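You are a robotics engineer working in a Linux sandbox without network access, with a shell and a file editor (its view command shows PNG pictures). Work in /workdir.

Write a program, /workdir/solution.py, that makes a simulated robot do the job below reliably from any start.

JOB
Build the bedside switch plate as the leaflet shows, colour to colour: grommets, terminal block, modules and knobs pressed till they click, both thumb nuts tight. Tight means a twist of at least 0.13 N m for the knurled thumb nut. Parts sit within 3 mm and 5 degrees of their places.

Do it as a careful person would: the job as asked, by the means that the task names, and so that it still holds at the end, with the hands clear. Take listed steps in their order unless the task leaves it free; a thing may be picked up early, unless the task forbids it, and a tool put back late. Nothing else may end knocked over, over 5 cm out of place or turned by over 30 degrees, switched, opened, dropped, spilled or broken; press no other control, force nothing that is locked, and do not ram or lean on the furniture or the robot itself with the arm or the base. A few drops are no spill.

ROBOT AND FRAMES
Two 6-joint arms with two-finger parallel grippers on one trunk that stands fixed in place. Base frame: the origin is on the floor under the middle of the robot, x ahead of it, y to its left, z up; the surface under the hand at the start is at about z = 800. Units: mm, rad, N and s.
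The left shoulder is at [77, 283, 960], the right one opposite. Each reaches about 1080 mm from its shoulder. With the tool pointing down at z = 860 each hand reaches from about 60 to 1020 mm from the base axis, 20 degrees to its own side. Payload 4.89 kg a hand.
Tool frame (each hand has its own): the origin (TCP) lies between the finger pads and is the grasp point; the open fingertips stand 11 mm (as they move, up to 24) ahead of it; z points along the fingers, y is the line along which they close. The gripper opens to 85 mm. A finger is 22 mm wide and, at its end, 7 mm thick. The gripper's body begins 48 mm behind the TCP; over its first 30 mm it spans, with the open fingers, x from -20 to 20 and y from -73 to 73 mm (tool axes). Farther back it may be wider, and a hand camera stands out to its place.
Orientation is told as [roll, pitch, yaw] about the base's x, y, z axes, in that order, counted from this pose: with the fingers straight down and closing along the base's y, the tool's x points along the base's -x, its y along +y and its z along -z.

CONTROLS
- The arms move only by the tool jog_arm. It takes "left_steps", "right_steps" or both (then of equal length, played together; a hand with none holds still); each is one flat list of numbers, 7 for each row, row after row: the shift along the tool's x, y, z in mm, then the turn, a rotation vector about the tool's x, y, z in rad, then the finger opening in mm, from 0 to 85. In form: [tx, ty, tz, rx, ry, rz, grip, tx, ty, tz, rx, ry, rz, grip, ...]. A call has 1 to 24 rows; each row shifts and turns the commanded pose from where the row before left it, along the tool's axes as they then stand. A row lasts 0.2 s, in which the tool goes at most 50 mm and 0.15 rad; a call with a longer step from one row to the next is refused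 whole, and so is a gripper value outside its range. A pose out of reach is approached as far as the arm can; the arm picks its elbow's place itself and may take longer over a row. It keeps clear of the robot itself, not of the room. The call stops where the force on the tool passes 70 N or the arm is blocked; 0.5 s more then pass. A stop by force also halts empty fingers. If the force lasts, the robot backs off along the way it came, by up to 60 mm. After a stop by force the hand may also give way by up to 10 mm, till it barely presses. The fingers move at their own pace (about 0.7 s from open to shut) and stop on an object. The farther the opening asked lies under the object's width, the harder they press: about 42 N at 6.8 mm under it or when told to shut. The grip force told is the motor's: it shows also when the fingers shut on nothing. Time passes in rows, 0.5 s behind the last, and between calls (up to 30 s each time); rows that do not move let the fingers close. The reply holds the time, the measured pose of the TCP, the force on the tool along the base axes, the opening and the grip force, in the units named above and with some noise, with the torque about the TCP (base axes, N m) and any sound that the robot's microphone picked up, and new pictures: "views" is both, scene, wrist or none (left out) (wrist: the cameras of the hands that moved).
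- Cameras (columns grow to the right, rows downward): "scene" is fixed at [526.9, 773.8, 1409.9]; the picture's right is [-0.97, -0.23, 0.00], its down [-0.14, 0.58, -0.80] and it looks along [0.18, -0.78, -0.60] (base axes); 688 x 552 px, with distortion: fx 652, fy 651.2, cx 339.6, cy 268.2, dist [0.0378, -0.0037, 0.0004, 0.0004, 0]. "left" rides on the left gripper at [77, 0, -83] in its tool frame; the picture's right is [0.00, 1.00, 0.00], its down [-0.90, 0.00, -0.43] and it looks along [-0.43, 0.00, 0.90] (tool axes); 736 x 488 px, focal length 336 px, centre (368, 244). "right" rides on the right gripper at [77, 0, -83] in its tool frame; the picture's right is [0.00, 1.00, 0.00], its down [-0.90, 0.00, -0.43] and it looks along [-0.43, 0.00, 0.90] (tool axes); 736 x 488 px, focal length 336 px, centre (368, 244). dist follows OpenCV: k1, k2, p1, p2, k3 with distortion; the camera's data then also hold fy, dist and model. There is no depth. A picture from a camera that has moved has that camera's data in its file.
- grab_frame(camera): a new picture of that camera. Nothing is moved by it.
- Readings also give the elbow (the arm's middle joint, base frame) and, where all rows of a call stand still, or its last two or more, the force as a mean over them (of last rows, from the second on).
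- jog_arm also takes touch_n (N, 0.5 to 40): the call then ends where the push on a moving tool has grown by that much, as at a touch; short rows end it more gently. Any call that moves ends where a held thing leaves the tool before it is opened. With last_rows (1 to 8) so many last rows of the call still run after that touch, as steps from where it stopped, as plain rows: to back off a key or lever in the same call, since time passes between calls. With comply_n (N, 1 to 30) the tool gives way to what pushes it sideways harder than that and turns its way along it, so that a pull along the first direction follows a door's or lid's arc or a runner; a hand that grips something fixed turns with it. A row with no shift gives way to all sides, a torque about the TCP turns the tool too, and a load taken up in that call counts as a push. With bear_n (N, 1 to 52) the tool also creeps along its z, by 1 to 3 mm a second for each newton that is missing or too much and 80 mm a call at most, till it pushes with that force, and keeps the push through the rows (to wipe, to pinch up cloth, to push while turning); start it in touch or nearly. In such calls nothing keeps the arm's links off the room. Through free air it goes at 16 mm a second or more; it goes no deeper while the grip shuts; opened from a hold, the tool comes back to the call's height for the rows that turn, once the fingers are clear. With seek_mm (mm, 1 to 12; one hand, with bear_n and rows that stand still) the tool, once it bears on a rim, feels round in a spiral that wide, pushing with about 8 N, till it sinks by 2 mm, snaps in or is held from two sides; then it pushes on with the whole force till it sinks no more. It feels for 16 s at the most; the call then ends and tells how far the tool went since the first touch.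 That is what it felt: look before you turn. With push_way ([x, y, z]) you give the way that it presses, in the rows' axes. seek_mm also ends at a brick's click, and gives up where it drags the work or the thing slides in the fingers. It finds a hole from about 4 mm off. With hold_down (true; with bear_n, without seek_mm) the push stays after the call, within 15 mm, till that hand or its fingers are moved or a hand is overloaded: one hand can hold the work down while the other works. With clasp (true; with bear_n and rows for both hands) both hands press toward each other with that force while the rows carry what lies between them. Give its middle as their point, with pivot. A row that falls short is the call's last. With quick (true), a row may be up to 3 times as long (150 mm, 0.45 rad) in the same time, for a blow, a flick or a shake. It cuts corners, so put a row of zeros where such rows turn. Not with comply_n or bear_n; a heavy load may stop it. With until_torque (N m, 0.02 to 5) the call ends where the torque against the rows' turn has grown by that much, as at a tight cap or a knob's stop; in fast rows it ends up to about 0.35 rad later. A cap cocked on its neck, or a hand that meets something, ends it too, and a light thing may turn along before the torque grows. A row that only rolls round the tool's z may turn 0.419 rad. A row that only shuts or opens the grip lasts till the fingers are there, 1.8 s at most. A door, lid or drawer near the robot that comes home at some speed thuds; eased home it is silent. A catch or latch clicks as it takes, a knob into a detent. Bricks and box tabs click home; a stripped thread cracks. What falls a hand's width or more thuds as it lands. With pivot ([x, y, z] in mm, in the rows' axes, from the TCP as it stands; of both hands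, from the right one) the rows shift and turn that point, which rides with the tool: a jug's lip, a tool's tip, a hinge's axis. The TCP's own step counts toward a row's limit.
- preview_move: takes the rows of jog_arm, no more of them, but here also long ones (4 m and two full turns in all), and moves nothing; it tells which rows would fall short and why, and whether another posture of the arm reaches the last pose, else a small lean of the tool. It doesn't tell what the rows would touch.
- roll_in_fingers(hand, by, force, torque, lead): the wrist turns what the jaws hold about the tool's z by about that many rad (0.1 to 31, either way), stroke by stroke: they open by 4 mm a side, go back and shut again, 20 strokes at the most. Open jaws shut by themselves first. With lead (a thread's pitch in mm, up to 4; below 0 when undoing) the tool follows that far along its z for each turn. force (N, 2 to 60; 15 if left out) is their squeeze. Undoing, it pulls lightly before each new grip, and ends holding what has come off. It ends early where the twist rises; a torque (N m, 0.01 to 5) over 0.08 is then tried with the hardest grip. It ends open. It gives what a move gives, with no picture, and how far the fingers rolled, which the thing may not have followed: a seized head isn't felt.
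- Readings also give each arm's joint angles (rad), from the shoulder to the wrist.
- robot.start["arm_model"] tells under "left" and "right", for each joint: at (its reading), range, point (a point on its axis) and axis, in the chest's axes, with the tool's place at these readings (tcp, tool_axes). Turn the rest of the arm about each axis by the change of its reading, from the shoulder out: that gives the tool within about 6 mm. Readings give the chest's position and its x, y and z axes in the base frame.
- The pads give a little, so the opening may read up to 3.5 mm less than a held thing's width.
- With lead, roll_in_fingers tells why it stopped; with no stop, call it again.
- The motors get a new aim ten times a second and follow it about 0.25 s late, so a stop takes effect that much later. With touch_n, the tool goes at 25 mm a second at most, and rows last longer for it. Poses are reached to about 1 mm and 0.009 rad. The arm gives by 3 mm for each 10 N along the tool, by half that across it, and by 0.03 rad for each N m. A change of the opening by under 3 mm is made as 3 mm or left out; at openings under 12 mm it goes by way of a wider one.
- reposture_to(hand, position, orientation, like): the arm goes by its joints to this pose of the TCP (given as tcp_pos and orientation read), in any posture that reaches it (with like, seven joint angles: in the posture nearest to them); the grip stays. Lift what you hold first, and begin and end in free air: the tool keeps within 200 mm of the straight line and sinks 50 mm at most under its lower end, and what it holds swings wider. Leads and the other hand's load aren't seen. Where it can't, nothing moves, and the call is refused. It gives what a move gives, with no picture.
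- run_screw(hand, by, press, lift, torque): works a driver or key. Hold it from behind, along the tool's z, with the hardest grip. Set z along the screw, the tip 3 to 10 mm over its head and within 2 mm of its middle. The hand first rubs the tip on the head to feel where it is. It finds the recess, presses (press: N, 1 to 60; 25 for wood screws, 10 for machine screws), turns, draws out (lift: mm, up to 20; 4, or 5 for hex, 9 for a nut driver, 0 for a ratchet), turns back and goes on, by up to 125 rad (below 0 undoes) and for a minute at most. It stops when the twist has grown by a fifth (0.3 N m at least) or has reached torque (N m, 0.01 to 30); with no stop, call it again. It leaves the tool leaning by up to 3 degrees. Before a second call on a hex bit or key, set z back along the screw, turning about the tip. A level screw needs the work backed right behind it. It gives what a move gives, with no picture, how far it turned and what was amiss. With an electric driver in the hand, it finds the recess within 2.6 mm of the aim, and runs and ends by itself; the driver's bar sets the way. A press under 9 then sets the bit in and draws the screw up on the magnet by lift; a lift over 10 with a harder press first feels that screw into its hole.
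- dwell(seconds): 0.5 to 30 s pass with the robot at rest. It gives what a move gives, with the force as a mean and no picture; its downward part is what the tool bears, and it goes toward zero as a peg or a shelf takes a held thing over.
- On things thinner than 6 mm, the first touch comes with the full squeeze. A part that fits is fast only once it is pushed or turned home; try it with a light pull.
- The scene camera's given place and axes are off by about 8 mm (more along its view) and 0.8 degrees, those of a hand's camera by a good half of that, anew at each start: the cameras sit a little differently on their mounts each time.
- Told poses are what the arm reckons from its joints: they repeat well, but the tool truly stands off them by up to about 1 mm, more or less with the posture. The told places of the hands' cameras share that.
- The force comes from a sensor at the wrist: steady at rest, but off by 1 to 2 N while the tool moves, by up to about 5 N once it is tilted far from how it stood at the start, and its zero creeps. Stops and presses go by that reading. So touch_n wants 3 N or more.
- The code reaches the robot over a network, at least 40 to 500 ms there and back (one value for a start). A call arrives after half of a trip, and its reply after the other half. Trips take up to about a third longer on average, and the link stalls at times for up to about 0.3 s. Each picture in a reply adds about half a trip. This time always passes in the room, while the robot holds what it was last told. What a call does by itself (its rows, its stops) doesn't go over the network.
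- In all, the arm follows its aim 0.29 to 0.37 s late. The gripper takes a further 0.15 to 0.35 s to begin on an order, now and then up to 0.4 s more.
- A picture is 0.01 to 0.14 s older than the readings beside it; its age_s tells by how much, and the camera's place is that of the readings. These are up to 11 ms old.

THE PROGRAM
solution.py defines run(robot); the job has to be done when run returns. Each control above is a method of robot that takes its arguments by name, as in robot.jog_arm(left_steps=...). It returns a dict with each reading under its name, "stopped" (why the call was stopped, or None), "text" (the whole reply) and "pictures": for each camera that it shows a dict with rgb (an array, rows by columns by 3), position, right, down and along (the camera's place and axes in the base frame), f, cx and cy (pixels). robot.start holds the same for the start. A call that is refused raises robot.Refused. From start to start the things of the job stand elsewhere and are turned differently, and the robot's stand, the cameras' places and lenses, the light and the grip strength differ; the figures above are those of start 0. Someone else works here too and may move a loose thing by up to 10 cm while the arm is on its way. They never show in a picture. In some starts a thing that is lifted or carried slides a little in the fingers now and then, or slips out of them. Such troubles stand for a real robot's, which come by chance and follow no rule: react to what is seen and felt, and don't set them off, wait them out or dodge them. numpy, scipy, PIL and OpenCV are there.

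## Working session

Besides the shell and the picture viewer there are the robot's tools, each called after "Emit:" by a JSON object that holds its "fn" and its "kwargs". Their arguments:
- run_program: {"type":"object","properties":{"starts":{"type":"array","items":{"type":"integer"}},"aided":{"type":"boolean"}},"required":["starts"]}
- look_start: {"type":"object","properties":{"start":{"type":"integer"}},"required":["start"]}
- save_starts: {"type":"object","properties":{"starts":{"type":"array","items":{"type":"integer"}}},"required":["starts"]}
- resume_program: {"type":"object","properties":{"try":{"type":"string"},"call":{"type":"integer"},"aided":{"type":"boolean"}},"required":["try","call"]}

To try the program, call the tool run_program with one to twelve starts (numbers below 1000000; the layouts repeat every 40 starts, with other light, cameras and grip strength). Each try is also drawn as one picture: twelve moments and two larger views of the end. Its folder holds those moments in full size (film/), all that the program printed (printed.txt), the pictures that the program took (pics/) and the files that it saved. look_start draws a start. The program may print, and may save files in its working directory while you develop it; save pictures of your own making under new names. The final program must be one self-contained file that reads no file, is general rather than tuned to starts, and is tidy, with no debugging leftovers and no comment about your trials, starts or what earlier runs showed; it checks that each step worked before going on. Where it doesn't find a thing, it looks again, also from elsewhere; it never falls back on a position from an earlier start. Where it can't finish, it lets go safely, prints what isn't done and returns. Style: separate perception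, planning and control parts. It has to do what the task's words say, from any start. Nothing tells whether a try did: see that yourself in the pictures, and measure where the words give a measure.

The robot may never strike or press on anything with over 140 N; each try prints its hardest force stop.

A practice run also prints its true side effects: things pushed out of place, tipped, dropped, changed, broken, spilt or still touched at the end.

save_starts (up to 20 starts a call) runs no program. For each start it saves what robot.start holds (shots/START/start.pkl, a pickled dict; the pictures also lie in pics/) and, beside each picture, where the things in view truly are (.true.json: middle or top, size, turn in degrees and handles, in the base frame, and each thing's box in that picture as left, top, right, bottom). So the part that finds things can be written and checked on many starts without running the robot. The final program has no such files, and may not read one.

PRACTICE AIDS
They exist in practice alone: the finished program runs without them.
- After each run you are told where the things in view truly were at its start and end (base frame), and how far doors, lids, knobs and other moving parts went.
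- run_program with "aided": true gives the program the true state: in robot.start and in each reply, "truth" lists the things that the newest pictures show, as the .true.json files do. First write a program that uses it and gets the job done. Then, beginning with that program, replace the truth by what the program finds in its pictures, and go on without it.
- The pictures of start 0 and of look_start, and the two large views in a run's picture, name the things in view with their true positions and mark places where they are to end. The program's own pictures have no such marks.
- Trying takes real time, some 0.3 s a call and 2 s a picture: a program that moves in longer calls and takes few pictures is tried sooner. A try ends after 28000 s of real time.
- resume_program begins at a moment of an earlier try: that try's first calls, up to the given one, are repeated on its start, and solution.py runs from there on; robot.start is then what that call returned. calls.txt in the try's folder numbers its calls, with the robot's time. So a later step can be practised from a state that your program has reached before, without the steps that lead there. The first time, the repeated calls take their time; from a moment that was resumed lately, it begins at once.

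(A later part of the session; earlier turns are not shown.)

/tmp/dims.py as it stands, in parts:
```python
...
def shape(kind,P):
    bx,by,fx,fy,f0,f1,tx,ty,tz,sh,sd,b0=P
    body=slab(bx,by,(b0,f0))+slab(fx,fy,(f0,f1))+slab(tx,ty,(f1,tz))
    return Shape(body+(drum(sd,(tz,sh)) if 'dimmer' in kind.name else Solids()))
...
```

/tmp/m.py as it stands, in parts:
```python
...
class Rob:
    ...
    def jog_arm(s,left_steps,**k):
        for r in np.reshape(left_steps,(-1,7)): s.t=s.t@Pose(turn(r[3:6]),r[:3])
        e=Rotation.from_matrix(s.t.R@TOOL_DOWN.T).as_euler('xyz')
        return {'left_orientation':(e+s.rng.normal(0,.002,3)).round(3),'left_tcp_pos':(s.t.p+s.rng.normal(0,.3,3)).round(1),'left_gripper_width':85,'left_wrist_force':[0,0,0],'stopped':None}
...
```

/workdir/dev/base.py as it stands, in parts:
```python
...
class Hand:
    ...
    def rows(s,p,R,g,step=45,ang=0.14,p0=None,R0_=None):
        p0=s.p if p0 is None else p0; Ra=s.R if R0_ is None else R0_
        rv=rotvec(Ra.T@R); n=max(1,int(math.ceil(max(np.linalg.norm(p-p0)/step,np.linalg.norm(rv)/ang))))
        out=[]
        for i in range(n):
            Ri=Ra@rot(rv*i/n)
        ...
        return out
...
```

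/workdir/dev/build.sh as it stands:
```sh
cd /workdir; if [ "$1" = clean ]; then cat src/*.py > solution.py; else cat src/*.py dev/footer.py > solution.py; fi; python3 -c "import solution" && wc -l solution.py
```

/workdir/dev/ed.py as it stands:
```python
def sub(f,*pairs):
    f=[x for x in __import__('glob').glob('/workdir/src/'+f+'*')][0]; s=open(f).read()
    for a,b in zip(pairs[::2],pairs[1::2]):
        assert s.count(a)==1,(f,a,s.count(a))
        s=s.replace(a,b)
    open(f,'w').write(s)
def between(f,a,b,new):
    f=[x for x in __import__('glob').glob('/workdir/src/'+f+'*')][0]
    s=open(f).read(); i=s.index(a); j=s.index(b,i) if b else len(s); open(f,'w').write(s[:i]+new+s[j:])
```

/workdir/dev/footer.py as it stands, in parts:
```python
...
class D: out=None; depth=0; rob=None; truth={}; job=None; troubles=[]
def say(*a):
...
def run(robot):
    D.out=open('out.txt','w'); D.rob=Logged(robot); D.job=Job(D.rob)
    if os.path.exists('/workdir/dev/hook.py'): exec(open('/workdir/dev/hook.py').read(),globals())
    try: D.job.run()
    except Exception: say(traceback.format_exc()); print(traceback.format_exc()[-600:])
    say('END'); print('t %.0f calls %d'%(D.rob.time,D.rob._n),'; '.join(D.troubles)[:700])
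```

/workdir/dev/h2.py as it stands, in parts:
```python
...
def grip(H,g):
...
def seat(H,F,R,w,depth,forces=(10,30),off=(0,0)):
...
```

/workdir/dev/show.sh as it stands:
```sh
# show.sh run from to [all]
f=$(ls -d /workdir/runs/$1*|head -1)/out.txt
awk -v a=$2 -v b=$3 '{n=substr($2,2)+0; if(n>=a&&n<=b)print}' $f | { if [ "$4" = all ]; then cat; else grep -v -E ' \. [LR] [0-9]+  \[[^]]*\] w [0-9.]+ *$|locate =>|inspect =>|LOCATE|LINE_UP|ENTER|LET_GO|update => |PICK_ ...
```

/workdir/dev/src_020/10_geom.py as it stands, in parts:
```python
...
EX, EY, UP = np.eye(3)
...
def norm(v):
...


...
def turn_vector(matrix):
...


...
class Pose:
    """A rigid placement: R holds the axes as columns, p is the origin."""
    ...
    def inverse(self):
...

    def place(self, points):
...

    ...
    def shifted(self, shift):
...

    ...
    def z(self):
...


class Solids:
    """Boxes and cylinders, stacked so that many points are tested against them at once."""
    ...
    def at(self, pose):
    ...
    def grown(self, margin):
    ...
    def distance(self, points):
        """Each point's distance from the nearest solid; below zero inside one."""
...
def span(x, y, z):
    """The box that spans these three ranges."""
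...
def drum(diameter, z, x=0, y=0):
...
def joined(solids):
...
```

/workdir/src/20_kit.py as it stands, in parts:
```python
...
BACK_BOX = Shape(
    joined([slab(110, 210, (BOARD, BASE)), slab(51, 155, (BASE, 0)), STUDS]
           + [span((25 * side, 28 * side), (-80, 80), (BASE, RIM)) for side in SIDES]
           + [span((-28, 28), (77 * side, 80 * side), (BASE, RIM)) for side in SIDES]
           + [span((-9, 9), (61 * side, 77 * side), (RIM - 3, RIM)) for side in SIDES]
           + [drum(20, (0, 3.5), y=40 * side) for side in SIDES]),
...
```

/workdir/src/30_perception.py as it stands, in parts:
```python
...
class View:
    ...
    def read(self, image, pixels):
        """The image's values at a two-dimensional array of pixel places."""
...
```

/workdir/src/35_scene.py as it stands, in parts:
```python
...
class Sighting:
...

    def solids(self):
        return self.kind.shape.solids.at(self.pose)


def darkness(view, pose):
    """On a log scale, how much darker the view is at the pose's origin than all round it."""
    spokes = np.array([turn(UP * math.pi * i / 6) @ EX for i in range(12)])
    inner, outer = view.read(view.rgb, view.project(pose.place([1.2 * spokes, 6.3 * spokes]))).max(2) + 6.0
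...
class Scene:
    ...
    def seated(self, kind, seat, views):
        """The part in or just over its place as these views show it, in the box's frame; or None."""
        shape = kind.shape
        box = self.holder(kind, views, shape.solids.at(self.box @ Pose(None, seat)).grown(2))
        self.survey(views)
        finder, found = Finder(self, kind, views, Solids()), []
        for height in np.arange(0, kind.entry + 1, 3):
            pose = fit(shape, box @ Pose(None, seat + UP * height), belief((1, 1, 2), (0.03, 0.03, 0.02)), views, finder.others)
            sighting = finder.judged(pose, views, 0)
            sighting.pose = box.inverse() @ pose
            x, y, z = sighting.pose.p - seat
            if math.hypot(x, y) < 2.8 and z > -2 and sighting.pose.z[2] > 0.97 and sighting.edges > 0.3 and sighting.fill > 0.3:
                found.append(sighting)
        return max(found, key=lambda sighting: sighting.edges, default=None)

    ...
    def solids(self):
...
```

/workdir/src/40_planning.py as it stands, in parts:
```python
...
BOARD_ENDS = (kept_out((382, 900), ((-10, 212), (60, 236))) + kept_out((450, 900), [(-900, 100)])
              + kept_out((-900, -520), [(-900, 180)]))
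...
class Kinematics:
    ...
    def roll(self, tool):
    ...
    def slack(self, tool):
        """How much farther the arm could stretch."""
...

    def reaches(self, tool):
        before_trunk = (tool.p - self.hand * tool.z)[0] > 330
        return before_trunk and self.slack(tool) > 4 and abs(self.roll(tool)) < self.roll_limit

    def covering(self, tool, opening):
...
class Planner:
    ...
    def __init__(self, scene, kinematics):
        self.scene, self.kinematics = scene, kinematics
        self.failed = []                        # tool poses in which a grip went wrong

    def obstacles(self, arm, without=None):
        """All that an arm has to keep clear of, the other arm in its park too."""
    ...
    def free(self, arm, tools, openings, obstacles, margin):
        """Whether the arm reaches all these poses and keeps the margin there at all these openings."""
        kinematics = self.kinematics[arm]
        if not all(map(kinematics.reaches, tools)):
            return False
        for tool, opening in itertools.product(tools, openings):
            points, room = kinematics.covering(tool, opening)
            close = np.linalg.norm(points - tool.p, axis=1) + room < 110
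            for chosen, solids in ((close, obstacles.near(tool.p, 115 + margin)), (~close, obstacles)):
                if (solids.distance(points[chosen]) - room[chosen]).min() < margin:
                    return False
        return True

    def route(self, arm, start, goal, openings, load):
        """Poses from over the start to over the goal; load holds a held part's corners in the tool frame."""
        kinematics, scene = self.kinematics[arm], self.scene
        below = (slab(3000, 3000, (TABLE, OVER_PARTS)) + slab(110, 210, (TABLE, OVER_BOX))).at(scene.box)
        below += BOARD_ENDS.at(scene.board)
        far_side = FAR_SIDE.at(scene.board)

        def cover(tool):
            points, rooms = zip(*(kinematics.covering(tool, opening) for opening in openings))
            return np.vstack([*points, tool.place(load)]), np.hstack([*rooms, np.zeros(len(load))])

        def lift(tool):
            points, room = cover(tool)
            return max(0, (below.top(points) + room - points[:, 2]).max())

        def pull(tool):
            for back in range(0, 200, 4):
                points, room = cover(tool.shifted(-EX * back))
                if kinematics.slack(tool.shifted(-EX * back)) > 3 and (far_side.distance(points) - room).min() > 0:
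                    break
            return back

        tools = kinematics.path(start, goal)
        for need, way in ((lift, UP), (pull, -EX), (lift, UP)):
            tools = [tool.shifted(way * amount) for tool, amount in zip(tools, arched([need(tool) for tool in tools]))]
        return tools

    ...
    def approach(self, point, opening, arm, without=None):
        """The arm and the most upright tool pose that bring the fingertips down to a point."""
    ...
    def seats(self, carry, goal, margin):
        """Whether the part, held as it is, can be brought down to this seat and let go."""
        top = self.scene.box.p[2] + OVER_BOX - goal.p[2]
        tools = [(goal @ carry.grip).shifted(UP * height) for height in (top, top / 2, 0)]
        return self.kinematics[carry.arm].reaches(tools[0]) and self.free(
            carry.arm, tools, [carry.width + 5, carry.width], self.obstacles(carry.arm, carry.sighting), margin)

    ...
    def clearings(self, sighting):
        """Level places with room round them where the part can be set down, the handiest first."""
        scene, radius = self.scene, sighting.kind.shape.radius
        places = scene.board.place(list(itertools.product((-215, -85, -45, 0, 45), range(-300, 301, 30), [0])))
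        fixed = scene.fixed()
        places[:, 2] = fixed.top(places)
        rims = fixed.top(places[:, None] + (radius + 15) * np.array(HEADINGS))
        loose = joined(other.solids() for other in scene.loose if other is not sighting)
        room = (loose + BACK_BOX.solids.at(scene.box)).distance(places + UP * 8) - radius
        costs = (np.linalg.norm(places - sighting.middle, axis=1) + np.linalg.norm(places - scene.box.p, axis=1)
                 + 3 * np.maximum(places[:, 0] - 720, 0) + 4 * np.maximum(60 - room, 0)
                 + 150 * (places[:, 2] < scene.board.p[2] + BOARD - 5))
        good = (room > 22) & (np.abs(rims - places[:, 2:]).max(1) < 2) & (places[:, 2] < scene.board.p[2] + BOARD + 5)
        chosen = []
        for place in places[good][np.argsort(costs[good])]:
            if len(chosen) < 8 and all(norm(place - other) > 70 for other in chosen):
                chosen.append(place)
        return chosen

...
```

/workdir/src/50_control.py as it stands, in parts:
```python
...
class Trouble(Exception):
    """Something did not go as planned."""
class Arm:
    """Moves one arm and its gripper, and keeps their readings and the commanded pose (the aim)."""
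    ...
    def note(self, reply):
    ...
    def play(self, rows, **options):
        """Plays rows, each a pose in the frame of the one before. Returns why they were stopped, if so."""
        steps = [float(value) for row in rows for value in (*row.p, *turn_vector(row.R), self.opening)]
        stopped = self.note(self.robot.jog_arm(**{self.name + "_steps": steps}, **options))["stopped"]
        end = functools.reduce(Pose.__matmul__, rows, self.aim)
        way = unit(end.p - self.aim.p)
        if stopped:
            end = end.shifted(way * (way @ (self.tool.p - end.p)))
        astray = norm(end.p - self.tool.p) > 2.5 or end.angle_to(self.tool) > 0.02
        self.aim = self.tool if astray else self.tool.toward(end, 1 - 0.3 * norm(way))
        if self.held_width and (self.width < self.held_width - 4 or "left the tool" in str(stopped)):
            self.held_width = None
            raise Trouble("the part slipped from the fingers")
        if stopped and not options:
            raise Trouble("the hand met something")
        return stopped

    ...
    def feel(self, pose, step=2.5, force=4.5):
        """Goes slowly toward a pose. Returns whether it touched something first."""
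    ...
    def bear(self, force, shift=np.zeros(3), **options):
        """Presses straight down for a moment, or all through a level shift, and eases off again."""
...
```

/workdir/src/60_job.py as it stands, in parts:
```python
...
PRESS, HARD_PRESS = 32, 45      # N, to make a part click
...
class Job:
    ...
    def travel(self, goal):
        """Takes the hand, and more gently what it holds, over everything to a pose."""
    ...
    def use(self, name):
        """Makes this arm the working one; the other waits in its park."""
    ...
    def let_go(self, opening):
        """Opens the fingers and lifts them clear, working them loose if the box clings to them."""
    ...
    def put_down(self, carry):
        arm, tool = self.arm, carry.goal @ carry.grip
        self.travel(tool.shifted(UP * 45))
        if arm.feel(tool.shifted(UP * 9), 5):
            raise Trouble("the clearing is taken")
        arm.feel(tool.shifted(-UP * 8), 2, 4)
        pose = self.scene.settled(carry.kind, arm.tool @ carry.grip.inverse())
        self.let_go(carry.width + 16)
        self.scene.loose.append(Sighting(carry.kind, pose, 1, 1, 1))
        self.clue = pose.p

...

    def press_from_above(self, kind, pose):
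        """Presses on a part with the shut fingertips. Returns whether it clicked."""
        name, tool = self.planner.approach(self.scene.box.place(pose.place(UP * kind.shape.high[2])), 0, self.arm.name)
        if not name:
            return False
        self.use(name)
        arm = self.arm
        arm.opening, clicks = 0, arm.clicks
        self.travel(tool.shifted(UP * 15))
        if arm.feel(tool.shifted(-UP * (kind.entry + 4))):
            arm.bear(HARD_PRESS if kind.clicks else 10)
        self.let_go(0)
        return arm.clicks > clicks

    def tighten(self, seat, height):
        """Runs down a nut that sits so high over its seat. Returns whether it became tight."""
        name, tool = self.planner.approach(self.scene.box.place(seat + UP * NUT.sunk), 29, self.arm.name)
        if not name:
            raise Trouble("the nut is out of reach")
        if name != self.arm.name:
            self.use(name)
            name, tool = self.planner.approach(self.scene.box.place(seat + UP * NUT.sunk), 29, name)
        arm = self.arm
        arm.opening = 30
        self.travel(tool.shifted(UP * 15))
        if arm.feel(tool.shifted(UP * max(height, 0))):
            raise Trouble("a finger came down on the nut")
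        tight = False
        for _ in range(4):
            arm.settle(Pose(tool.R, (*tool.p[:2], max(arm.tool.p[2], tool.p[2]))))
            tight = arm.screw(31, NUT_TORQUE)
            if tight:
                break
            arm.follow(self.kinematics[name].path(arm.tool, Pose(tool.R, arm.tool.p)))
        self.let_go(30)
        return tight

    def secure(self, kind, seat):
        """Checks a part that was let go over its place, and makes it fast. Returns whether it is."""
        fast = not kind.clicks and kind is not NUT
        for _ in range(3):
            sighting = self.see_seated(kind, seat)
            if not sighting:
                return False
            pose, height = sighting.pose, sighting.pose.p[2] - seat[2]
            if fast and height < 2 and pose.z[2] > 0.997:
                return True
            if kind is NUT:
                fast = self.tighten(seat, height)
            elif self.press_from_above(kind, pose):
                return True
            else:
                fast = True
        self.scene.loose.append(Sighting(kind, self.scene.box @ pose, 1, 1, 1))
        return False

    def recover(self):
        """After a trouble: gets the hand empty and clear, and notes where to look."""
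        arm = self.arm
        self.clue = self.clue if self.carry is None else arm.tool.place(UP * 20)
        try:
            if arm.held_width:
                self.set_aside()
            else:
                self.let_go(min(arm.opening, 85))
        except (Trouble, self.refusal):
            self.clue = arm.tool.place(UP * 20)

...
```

View /workdir/pics/m.png

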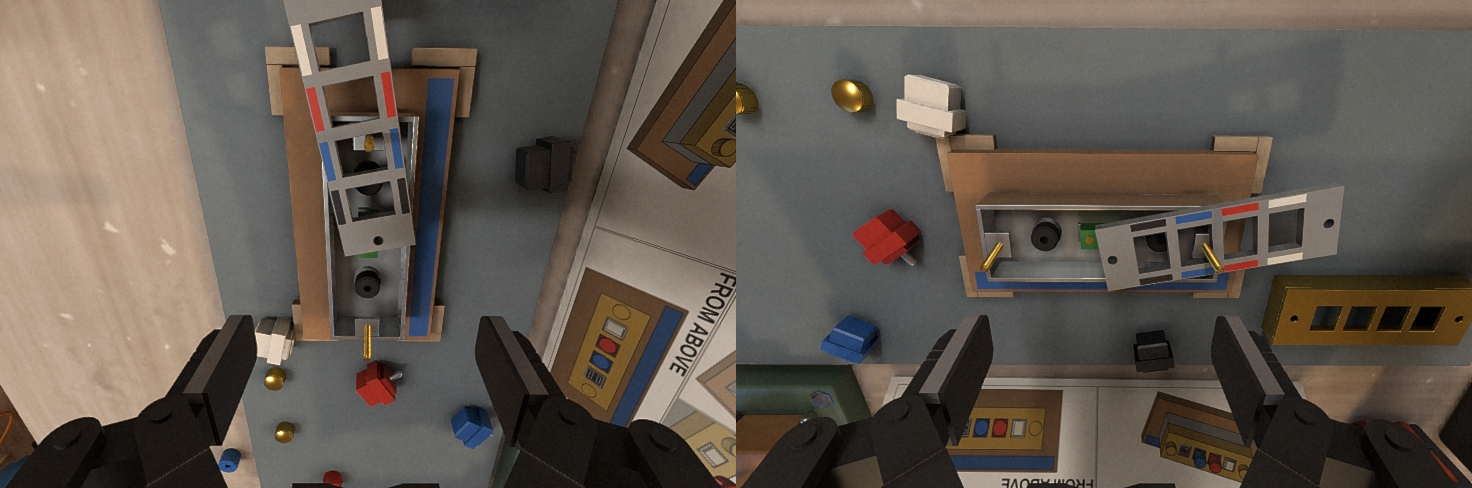

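```bash
cd /workdir && bash dev/show.sh 023_start62 500 560 | grep -v "track =>" | head -60; echo; bash dev/show.sh 023_start40 238 256; bash dev/show.sh 023_start40 574 584
```

```text
1083.4 #500 . L 7 {'bear_n': 10} [851.0, 54.4, 908.4] w 34.0 F [-0.4 0.7 8.7] 
1084.6 #501 . L 1 [851.0, 54.4, 908.6] w 34.0 F [-0.1 0. 2.9] 
1084.6 #501 enter => False 
1088.1 #504 . L 2 {'touch_n': 6} [851.3, 55.8, 912.0] w 34.0 
1088.1 #504 line_up => P[852.1 54.9 851.9] r[-0.1 -0.1 0.2] 
1088.1 #504 grip P[ 4.2 0.1 42.6] r[-123.1 -123.3 8.5] box P[851.4 39.8 833.8] r[-0. -0.1 0.3] [([850.0, 40.0, 851.0], 0)]
1089.9 #505 . L 9 {'touch_n': 4.5} [850.9, 55.5, 907.5] w 34.0 | stopped in row 5 (left hand): TOUCH; the commanded pose now lies on the row's line, as far along as th
1092.3 #506 . L 7 {'bear_n': 10} [851.0, 55.4, 907.1] w 34.0 F [-0.3 0. 11.3] 
1111.0 #508 . L 7 {'bear_n': 10, 'seek_mm': 3} [849.6, 55.9, 906.3] w 28.8 F [ 0.2 -3.9 6.2] 
1111.0 #508 TROUBLE in enter : the part slipped from the fingers
1111.0 #508 RECOVER
1112.2 #509 . L 1 [849.6, 56.0, 906.3] w 28.8 F [-0.3 -3.4 6. ] 
1114.8 #511 SECURE red dimmer [ 0. 14. 18.]
1114.8 #511 SEE_SEATED red dimmer [ 0. 14. 18.]
1121.7 #515 secure => False 
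1133.6 #521 blue dimmer [ 968. -187. 824.] sc 1.01 e 0.53 f 0.89 tilt 90 ( 90) d [ 4.6 -1.3 -0. ] BAD
1133.6 #521 missing ['red dimmer']
1150.3 #528 red knob [ 814. -289. 823.] sc 1.19 e 0.74 f 0.80 tilt 1 ( 0) d [3.7 0. 3. ] BAD
1150.3 #528 blue knob [ 692. -269. 808.] sc 1.12 e 0.70 f 0.67 tilt 180 (180) d [ 3.2 -1.8 0. ] BAD
1150.3 #528 thumb nut [ 765. -205. 819.] sc 0.99 e 0.59 f 0.62 tilt 0 ( 0) d [ 3. -2.3 -0. ] BAD
1150.3 #528 missing ['red dimmer']
1150.3 #528 SWEEP left (-70, 80)
1166.1 #540 sweep => [6 views] 
1166.1 #540 faceplate [926. 265. 824.] sc 1.19 e 0.74 f 0.76 tilt 0 ( 0) d [1.4 0.3 0.4] 
1166.1 #540 charger [973. 86. 825.] sc 0.88 e 0.48 f 0.85 tilt 90 ( 90) d [1.7 0.9 0.7] 
1166.1 #540 missing ['red dimmer']
1166.1 #540 SWEEP right (-70, 80)
1181.3 #544 . R 21 [888.8, -23.0, 995.1] w 84.8 F [-2.3 0.9 -1.1] 
1192.2 #553 sweep => [6 views] 
1192.2 #553 charger [970. 85. 824.] sc 0.95 e 0.55 f 0.87 tilt 90 ( 90) d [-0.5 0.2 0.1] 
1192.2 #553 red knob [ 810. -289. 820.] sc 1.29 e 0.78 f 0.85 tilt 0 ( 0) d [-0.1 -0.1 0.2] 
1192.2 #553 blue knob [ 689. -267. 807.] sc 1.25 e 0.81 f 0.66 tilt 180 (180) d [-0.3 -0.2 -0.6] 
1192.2 #553 thumb nut [ 760. -125. 819.] sc 1.04 e 0.60 f 0.69 tilt 0 ( 0) d [-0.1 -0.1 0.1] 
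1192.2 #553 thumb nut [ 762. -203. 819.] sc 1.07 e 0.62 f 0.72 tilt 0 ( 0) d [-0.3 -0.1 -0.2] 
1192.2 #553 blue dimmer [ 963. -186. 824.] sc 1.00 e 0.53 f 0.88 tilt 90 ( 90) d [ 0. 0.2 -0.4] 
1192.2 #553 missing ['red dimmer']

 514.6 #238 . L 7 {'touch_n': 6} [859.8, 20.8, 839.9] w 50.4 
 515.8 #239 . L 1 {'touch_n': 6} [859.5, 21.0, 838.8] w 50.4 
 519.5 #241 . L 2 {'touch_n': 12} [859.3, 21.8, 846.6] w 33.8 
 527.5 #245 . L 8 {'touch_n': 4.5} [754.9, -91.1, 863.1] w 33.8 | stopped in row 7 (left hand): TOUCH; the commanded pose now lies on the row's line, as far along as th
 527.5 #245 TROUBLE in put_down : the clearing is taken
 527.5 #245 RECOVER
 527.5 #245 SET_ASIDE
 533.5 #249 . L 8 {'touch_n': 4.5} [754.3, -91.8, 863.0] w 33.8 | stopped in row 6 (left hand): TOUCH; the commanded pose now lies on the row's line, as far along as th
 533.5 #249 TROUBLE in put_down : the clearing is taken
 544.0 #253 . L 8 {'touch_n': 4.5} [669.5, 268.1, 847.0] w 33.8 
 546.1 #254 . L 9 {'touch_n': 4} [670.2, 268.2, 839.2] w 33.8 | stopped in row 6 (left hand): TOUCH; the commanded pose now lies on the row's line, as far along as th
 549.3 #256 plan => Carry(left red dimmer lean 45 w 34/50 -> [666. 268. 812.] lean 45 grip [ 0. 14.4 29.7]) (0.1s)
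 549.3 #256 INSPECT red dimmer [667. 268. 824.] sc 1.00 e 1.00 f 1.00 tilt 90 ( 90) d [-190.1 247. -0.4] BAD
1186.5 #577 track => (P[578.8 -12.8 810.4] r[-117.3 -19.1 -117.2], 0.54) (0.0s)
1189.6 #578 . L 7 {'touch_n': 6} [603.8, -5.4, 829.5] w 35.6 
1190.8 #579 . L 1 {'touch_n': 6} [603.9, -5.2, 828.8] w 35.6 
1193.0 #580 . L 1 [603.7, -5.4, 828.3] w 3.2 | stopped in row 1 (left hand): the held thing left the tool; the commanded pose is now the measured one
1193.0 #580 TROUBLE in pick_up : the hand met something
1193.0 #580 RECOVER
1195.8 #582 plan => Carry(left thumb nut lean 45 w 19/35 -> [667. -62. 814.] lean 45 grip [17.3 0. 22.9]) (0.1s)
1195.8 #582 INSPECT thumb nut [585. -11. 810.] sc 1.05 e 0.58 f 0.87 tilt 90 ( 90) d [ 0.5 -0.6 0.4] 
```

```bash
cd /workdir && bash dev/show.sh 023_start61 492 510 | grep -v "track =>"; echo;  bash dev/show.sh 023_start76 472 490| grep -v "track =>"; echo; bash dev/show.sh 023_start77 318 336
```

```text
1081.6 #493 thumb nut [ 890. -260. 819.] sc 0.90 e 0.51 f 0.79 tilt 65 ( 0) d [-1.6 -0.5 0.5] BAD
1084.3 #495 thumb nut [ 892. -259. 819.] sc 1.23 e 0.75 f 0.81 tilt 0 ( 0) d [-0.3 -0.1 0.4] 
1084.3 #495 plan => Carry(right thumb nut lean 8 w 19/35 -> [751. 21. 882.] lean 7 final grip [-2.6 0. 28.6]) (0.4s)
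1090.7 #499 . R 7 {'touch_n': 6} [894.3, -257.7, 851.4] w 34.8 | stopped in row 7 (right hand): TOUCH; the commanded pose now lies on the row's line, as far along as t
1090.7 #499 TROUBLE in pick_up : a finger came down on something
1090.7 #499 RECOVER
1092.9 #501 plan => Carry(right thumb nut lean 8 w 19/35 -> [751. 21. 882.] lean 7 final grip [-2.6 0. 28.6]) (2.4s)
1092.9 #501 INSPECT thumb nut [ 892. -259. 819.] sc 1.23 e 0.75 f 0.81 tilt 0 ( 0) d [-0.3 0.5 0.4] 
1103.1 #505 thumb nut [ 892. -259. 819.] sc 1.28 e 0.81 f 0.91 tilt 2 ( 0) d [-0.2 -0.1 0.2] 
1103.1 #505 plan => Carry(right thumb nut lean 1 w 19/35 -> [751. 21. 882.] lean 2 final grip [ 4. -1.6 27.8]) (0.1s)
1115.3 #510 . R 7 {'touch_n': 6} [887.4, -256.3, 842.2] w 34.8 

1013.1 #473 thumb nut [ 749. -202. 819.] sc 1.23 e 0.72 f 0.88 tilt 0 ( 0) d [-0.4 0.3 0.2] 
1013.1 #473 plan => Carry(left thumb nut lean 45 w 19/26 -> [ 648. -100. 812.] lean 45 grip [-6.4 -6.4 29.7]) (5.9s)
1028.9 #476 . L 1 [740.2, -200.1, 877.0] w 25.7 F [-0.8 -0.5 -2.4] 
1031.7 #478 . L 7 {'touch_n': 6} [740.3, -200.5, 846.1] w 25.9 | stopped in row 7 (left hand): TOUCH; the commanded pose now lies on the row's line, as far along as th
1031.7 #478 TROUBLE in pick_up : a finger came down on something
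1031.7 #478 RECOVER
1033.9 #480 . L 2 [741.2, -199.8, 880.4] w 25.9 F [-0.2 -0.7 -2.6] 
1033.9 #480 plan => Carry(left thumb nut lean 53 w 19/26 -> [ 648. -100. 812.] lean 52 grip [-8.6 -8.6 28.3]) (6.1s)
1033.9 #480 INSPECT thumb nut [ 750. -203. 819.] sc 1.23 e 0.72 f 0.88 tilt 0 ( 0) d [ 0.5 -0.6 0.3] 
1041.7 #481 . L 1 [740.8, -199.9, 892.6] w 85.3 F [-0.3 0. -2.6] 
1049.7 #485 thumb nut [ 750. -202. 819.] sc 1.18 e 0.67 f 0.88 tilt 0 ( 0) d [ 0.5 -0.2 -0.1] 
1049.7 #485 plan => None (20.2s)
1049.7 #485 SLIDE thumb nut [ 750. -202. 819.] sc 1.18 e 0.67 f 0.88 tilt 0 ( 0) d [ 0.5 -0.2 -0.1] 
1085.9 #489 . R 10 {'touch_n': 4.5} [750.2, -203.7, 850.8] w 0.0 | stopped in row 9 (right hand): TOUCH; the commanded pose now lies on the row's line, as far along as t
1088.1 #490 . R 7 {'bear_n': 6} [750.2, -203.8, 850.5] w 0.0 F [-0.5 1. 5.7] 

 657.8 #318 thumb nut [651. -47. 807.] sc 0.82 e 0.37 f 0.72 tilt 0 ( 88) d [ 1. 0.6 -1.7] BAD
 657.8 #318 blue dimmer [713. -90. 833.] sc 1.07 e 0.55 f 0.86 tilt 0 ( 0) d [ 0. 0.2 -1.4] 
 657.8 #318 plan => Carry(right blue dimmer lean 0 w 34/50 -> [800. 75. 850.] lean 0 final grip [ 0. 0. 40.8]) (0.1s)
 664.6 #320 track => (P[713.3 -89.5 810.9] r[ 0.1 -0.3 -0.2], 0.64) (0.0s)
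 667.5 #321 . R 7 {'touch_n': 6} [712.7, -89.9, 853.5] w 50.4 
 668.6 #322 . R 1 {'touch_n': 6} [712.7, -89.8, 851.5] w 50.4 
 672.5 #324 . R 3 {'touch_n': 12} [712.7, -89.8, 859.5] w 34.0 
 676.8 #327 track => (P[800.9 75.5 904.4] r[ 0.7 0.1 -0.5], 0.57) (0.0s)
 676.8 #327 track => (P[800.2 90.3 832.2] r[-0.1 0. 0.1], 0.76) (0.1s)
 676.8 #327 TROUBLE in line_up : the part has shifted too far in the fingers
 676.8 #327 RECOVER
 676.8 #327 SET_ASIDE
 683.8 #330 . R 8 {'touch_n': 4.5} [714.4, -59.4, 861.8] w 34.0 
 686.1 #331 . R 9 {'touch_n': 4} [714.5, -59.2, 851.8] w 34.0 | stopped in row 8 (right hand): TOUCH; the commanded pose now lies on the row's line, as far along as t
 689.0 #333 plan => Carry(left blue dimmer lean 0 w 34/50 -> [800. 76. 850.] lean 0 final grip [ 0. 0. 40.8]) (0.1s)
 693.5 #334 INSPECT blue dimmer [715. -59. 833.] sc 1.00 e 1.00 f 1.00 tilt 0 ( 1) d [ -86.2 -133. -94.7] BAD
```

```bash
cd /workdir && cat > /tmp/e.py <<'E'
exec(open('/workdir/dev/ed.py').read())
sub('35', """            if math.hypot(x, y) < 2.8 and z > -2 and sighting.pose.z[2] > 0.97 and sighting.edges > 0.3 and sighting.fill > 0.3:
""", """            shown = sighting.edges > (0.55 if kind.long else 0.35) and sighting.fill > 0.4
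            if shown and math.hypot(x, y) < 2.8 and z > -2 and sighting.pose.z[2] > 0.97:
""")
sub('35', """    def solids(self):
        return self.kind.shape.solids.at(self.pose)
""", """    def solids(self):
        return self.kind.shape.solids.at(self.pose)

    def bounds(self):
        corners = self.pose.place(self.kind.corners)
        return span(*zip(corners.min(0), corners.max(0)))
""")
sub('40', """        below += BOARD_ENDS.at(scene.board)
""", """        below += BOARD_ENDS.at(scene.board) + joined(sighting.bounds() for sighting in scene.loose).grown(6)
""")
sub('40', """    def reaches(self, tool):
        before_trunk = (tool.p - self.hand * tool.z)[0] > 330
        return before_trunk and self.slack(tool) > 4 and abs(self.roll(tool)) < self.roll_limit
""", """    def reaches(self, tool, grace=0):
        before_trunk = (tool.p - self.hand * tool.z)[0] > 330 - grace
        return before_trunk and self.slack(tool) > 4 - grace and abs(self.roll(tool)) < self.roll_limit + 0.02 * grace
""", """        if not all(map(kinematics.reaches, tools)):
""", """        if not all(kinematics.reaches(tool, max(0, -margin)) for tool in tools):
""", """        return self.kinematics[carry.arm].reaches(tools[0]) and self.free(
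""", """        return self.kinematics[carry.arm].reaches(tools[0], max(0, -margin)) and self.free(
""")
sub('40', """        self.failed = []                        # tool poses in which a grip went wrong
""", """        self.failed = []                        # tool poses in which a grip went wrong
        self.taken = Solids()                   # clearings in which something unseen was felt
""", """        room = (loose + BACK_BOX.solids.at(scene.box)).distance(places + UP * 8) - radius
""", """        room = (loose + self.taken + BACK_BOX.solids.at(scene.box)).distance(places + UP * 8) - radius
""")
sub('60', """        if arm.feel(tool.shifted(UP * 9), 5):
            raise Trouble("the clearing is taken")
""", """        if arm.feel(tool.shifted(UP * 9), 5):
            self.planner.taken += drum(30, (-30, 30)).at(Pose(None, carry.goal.place(carry.kind.shape.middle)))
            raise Trouble("the clearing is taken")
""")
sub('50', """        if self.held_width and (self.width < self.held_width - 4 or "left the tool" in str(stopped)):
            self.held_width = None
            raise Trouble("the part slipped from the fingers")
""", """        if self.held_width and (self.width < self.opening + 1.5 or "left the tool" in str(stopped)):
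            self.held_width = None
            raise Trouble("the part slipped from the fingers")
        if self.held_width and abs(self.width - self.held_width) > 4:
            self.held_width = self.width
            raise Trouble("the part has twisted in the fingers")
""")
sub('60', """                self.let_go(min(arm.opening, 85))
""", """                self.let_go(max(arm.opening, self.carry.width + 4 if self.carry else 0))
""")
between('60', "    def press_from_above(self, kind, pose):", "    def tighten(self, seat, height):", '''    def press_from_above(self, kind, pose, seat):
        """Presses on a part with the shut fingertips. Returns whether it clicked, and whether it felt home."""
        top = UP * kind.shape.high[2]
        name, tool = self.planner.approach(self.scene.box.place(pose.place(top)), 0, self.arm.name)
        if not name:
            return False, False
        self.use(name)
        arm = self.arm
        arm.opening, clicks = 0, arm.clicks
        self.travel(tool.shifted(UP * 15))
        touched = arm.feel(tool.shifted(-UP * (pose.p[2] - seat[2] + 6)))
        if touched:
            arm.bear(HARD_PRESS if kind.clicks else 10)
        height = arm.tool.p[2] - tool.p[2] + pose.p[2] - seat[2]
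        self.let_go(0)
        return arm.clicks > clicks, touched and abs(height) < 3

''')
sub('60', """                fast = self.tighten(seat, height)
            elif self.press_from_above(kind, pose):
                return True
            else:
                fast = True
""", """                fast = self.tighten(seat, height)
            else:
                clicked, fast = self.press_from_above(kind, pose, seat)
                if clicked:
                    return True
""")
E
python3 /tmp/e.py && bash dev/build.sh && cat > dev/inject.py <<'E'
# fault injection: lets the held part fall at a random moment of a carry
import random as _rnd
_R=_rnd.Random(int(abs(robot.start['pictures']['left']['rgb'][::50,::50].astype(int).sum())))
class _I: left=None; count={}
_take=Arm.take
def take(self,width):
    r=_take(self,width); _I.left=None; _I.plan=r
    return r
Arm.take=take
_ins,_put=Job.insert,Job.put_down
def insert(self,carry):
    k=len(self.scene.fitted); _I.left=None
    if _I.count.get(k,0)<1 and _R.random()<P_FINAL:
        far=norm((self.arm.tool.p-carry.goal.p)[:2]); _I.left=('near',_R.choice([0,0,10,25,45,70]),_R.random()<0.35,carry.goal.p); _I.count[k]=1
    try: return _ins(self,carry)
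    finally: _I.left=None
def put_down(self,carry):
    k=len(self.scene.fitted); _I.left=None
    if _I.count.get(k,0)<1 and _R.random()<P_STAGE:
        _I.left=('rows',_R.randint(2,12)); _I.count[k]=1
    try: return _put(self,carry)
    finally: _I.left=None
Job.insert,Job.put_down=insert,put_down
_play=Arm.play
def play(self,rows,**o):
    if self.held_width and _I.left:
        hit=None; pose=self.aim
        for i,row in enumerate(rows):
            pose=pose@row
            if _I.left[0]=='rows':
                _I.left=('rows',_I.left[1]-1)
                if _I.left[1]<=0: hit=i; break
            else:
                _,d,low,goal=_I.left
                part=(pose@D.job.carry.grip.inverse()).p
                if (part[2]-goal[2]<D.job.carry.kind.entry+12 and norm((part-goal)[:2])<8) if low else norm((part-goal)[:2])<d+4: hit=i; break
        if hit is not None:
            _I.left=None; was=self.opening; w=self.held_width; rows=rows[:hit+1]
            steps=[float(v) for i,row in enumerate(rows) for v in (*row.p,*turn_vector(row.R),min(85,w+8) if i>=hit-1 else was)]
            self.note(self.robot.jog_arm(**{self.name+'_steps':steps}))
            self.aim=self.tool; self.held_width=None; self.opening=w+8; _play(self,[Pose()]); self.opening=was
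            say('INJECTED DROP'); raise Trouble('injected')
    return _play(self,rows,**o)
Arm.play=play
E
(echo "P_FINAL,P_STAGE=0.45,0.2"; cat dev/inject.py) > dev/hook.py; sed -i "s#exec(open('/workdir/dev/hook.py').read(),globals())#globals()['robot']=robot; exec(open('/workdir/dev/hook.py').read(),globals())#" dev/footer.py; bash dev/build.sh
```

```text
2046 solution.py
2046 solution.py
```

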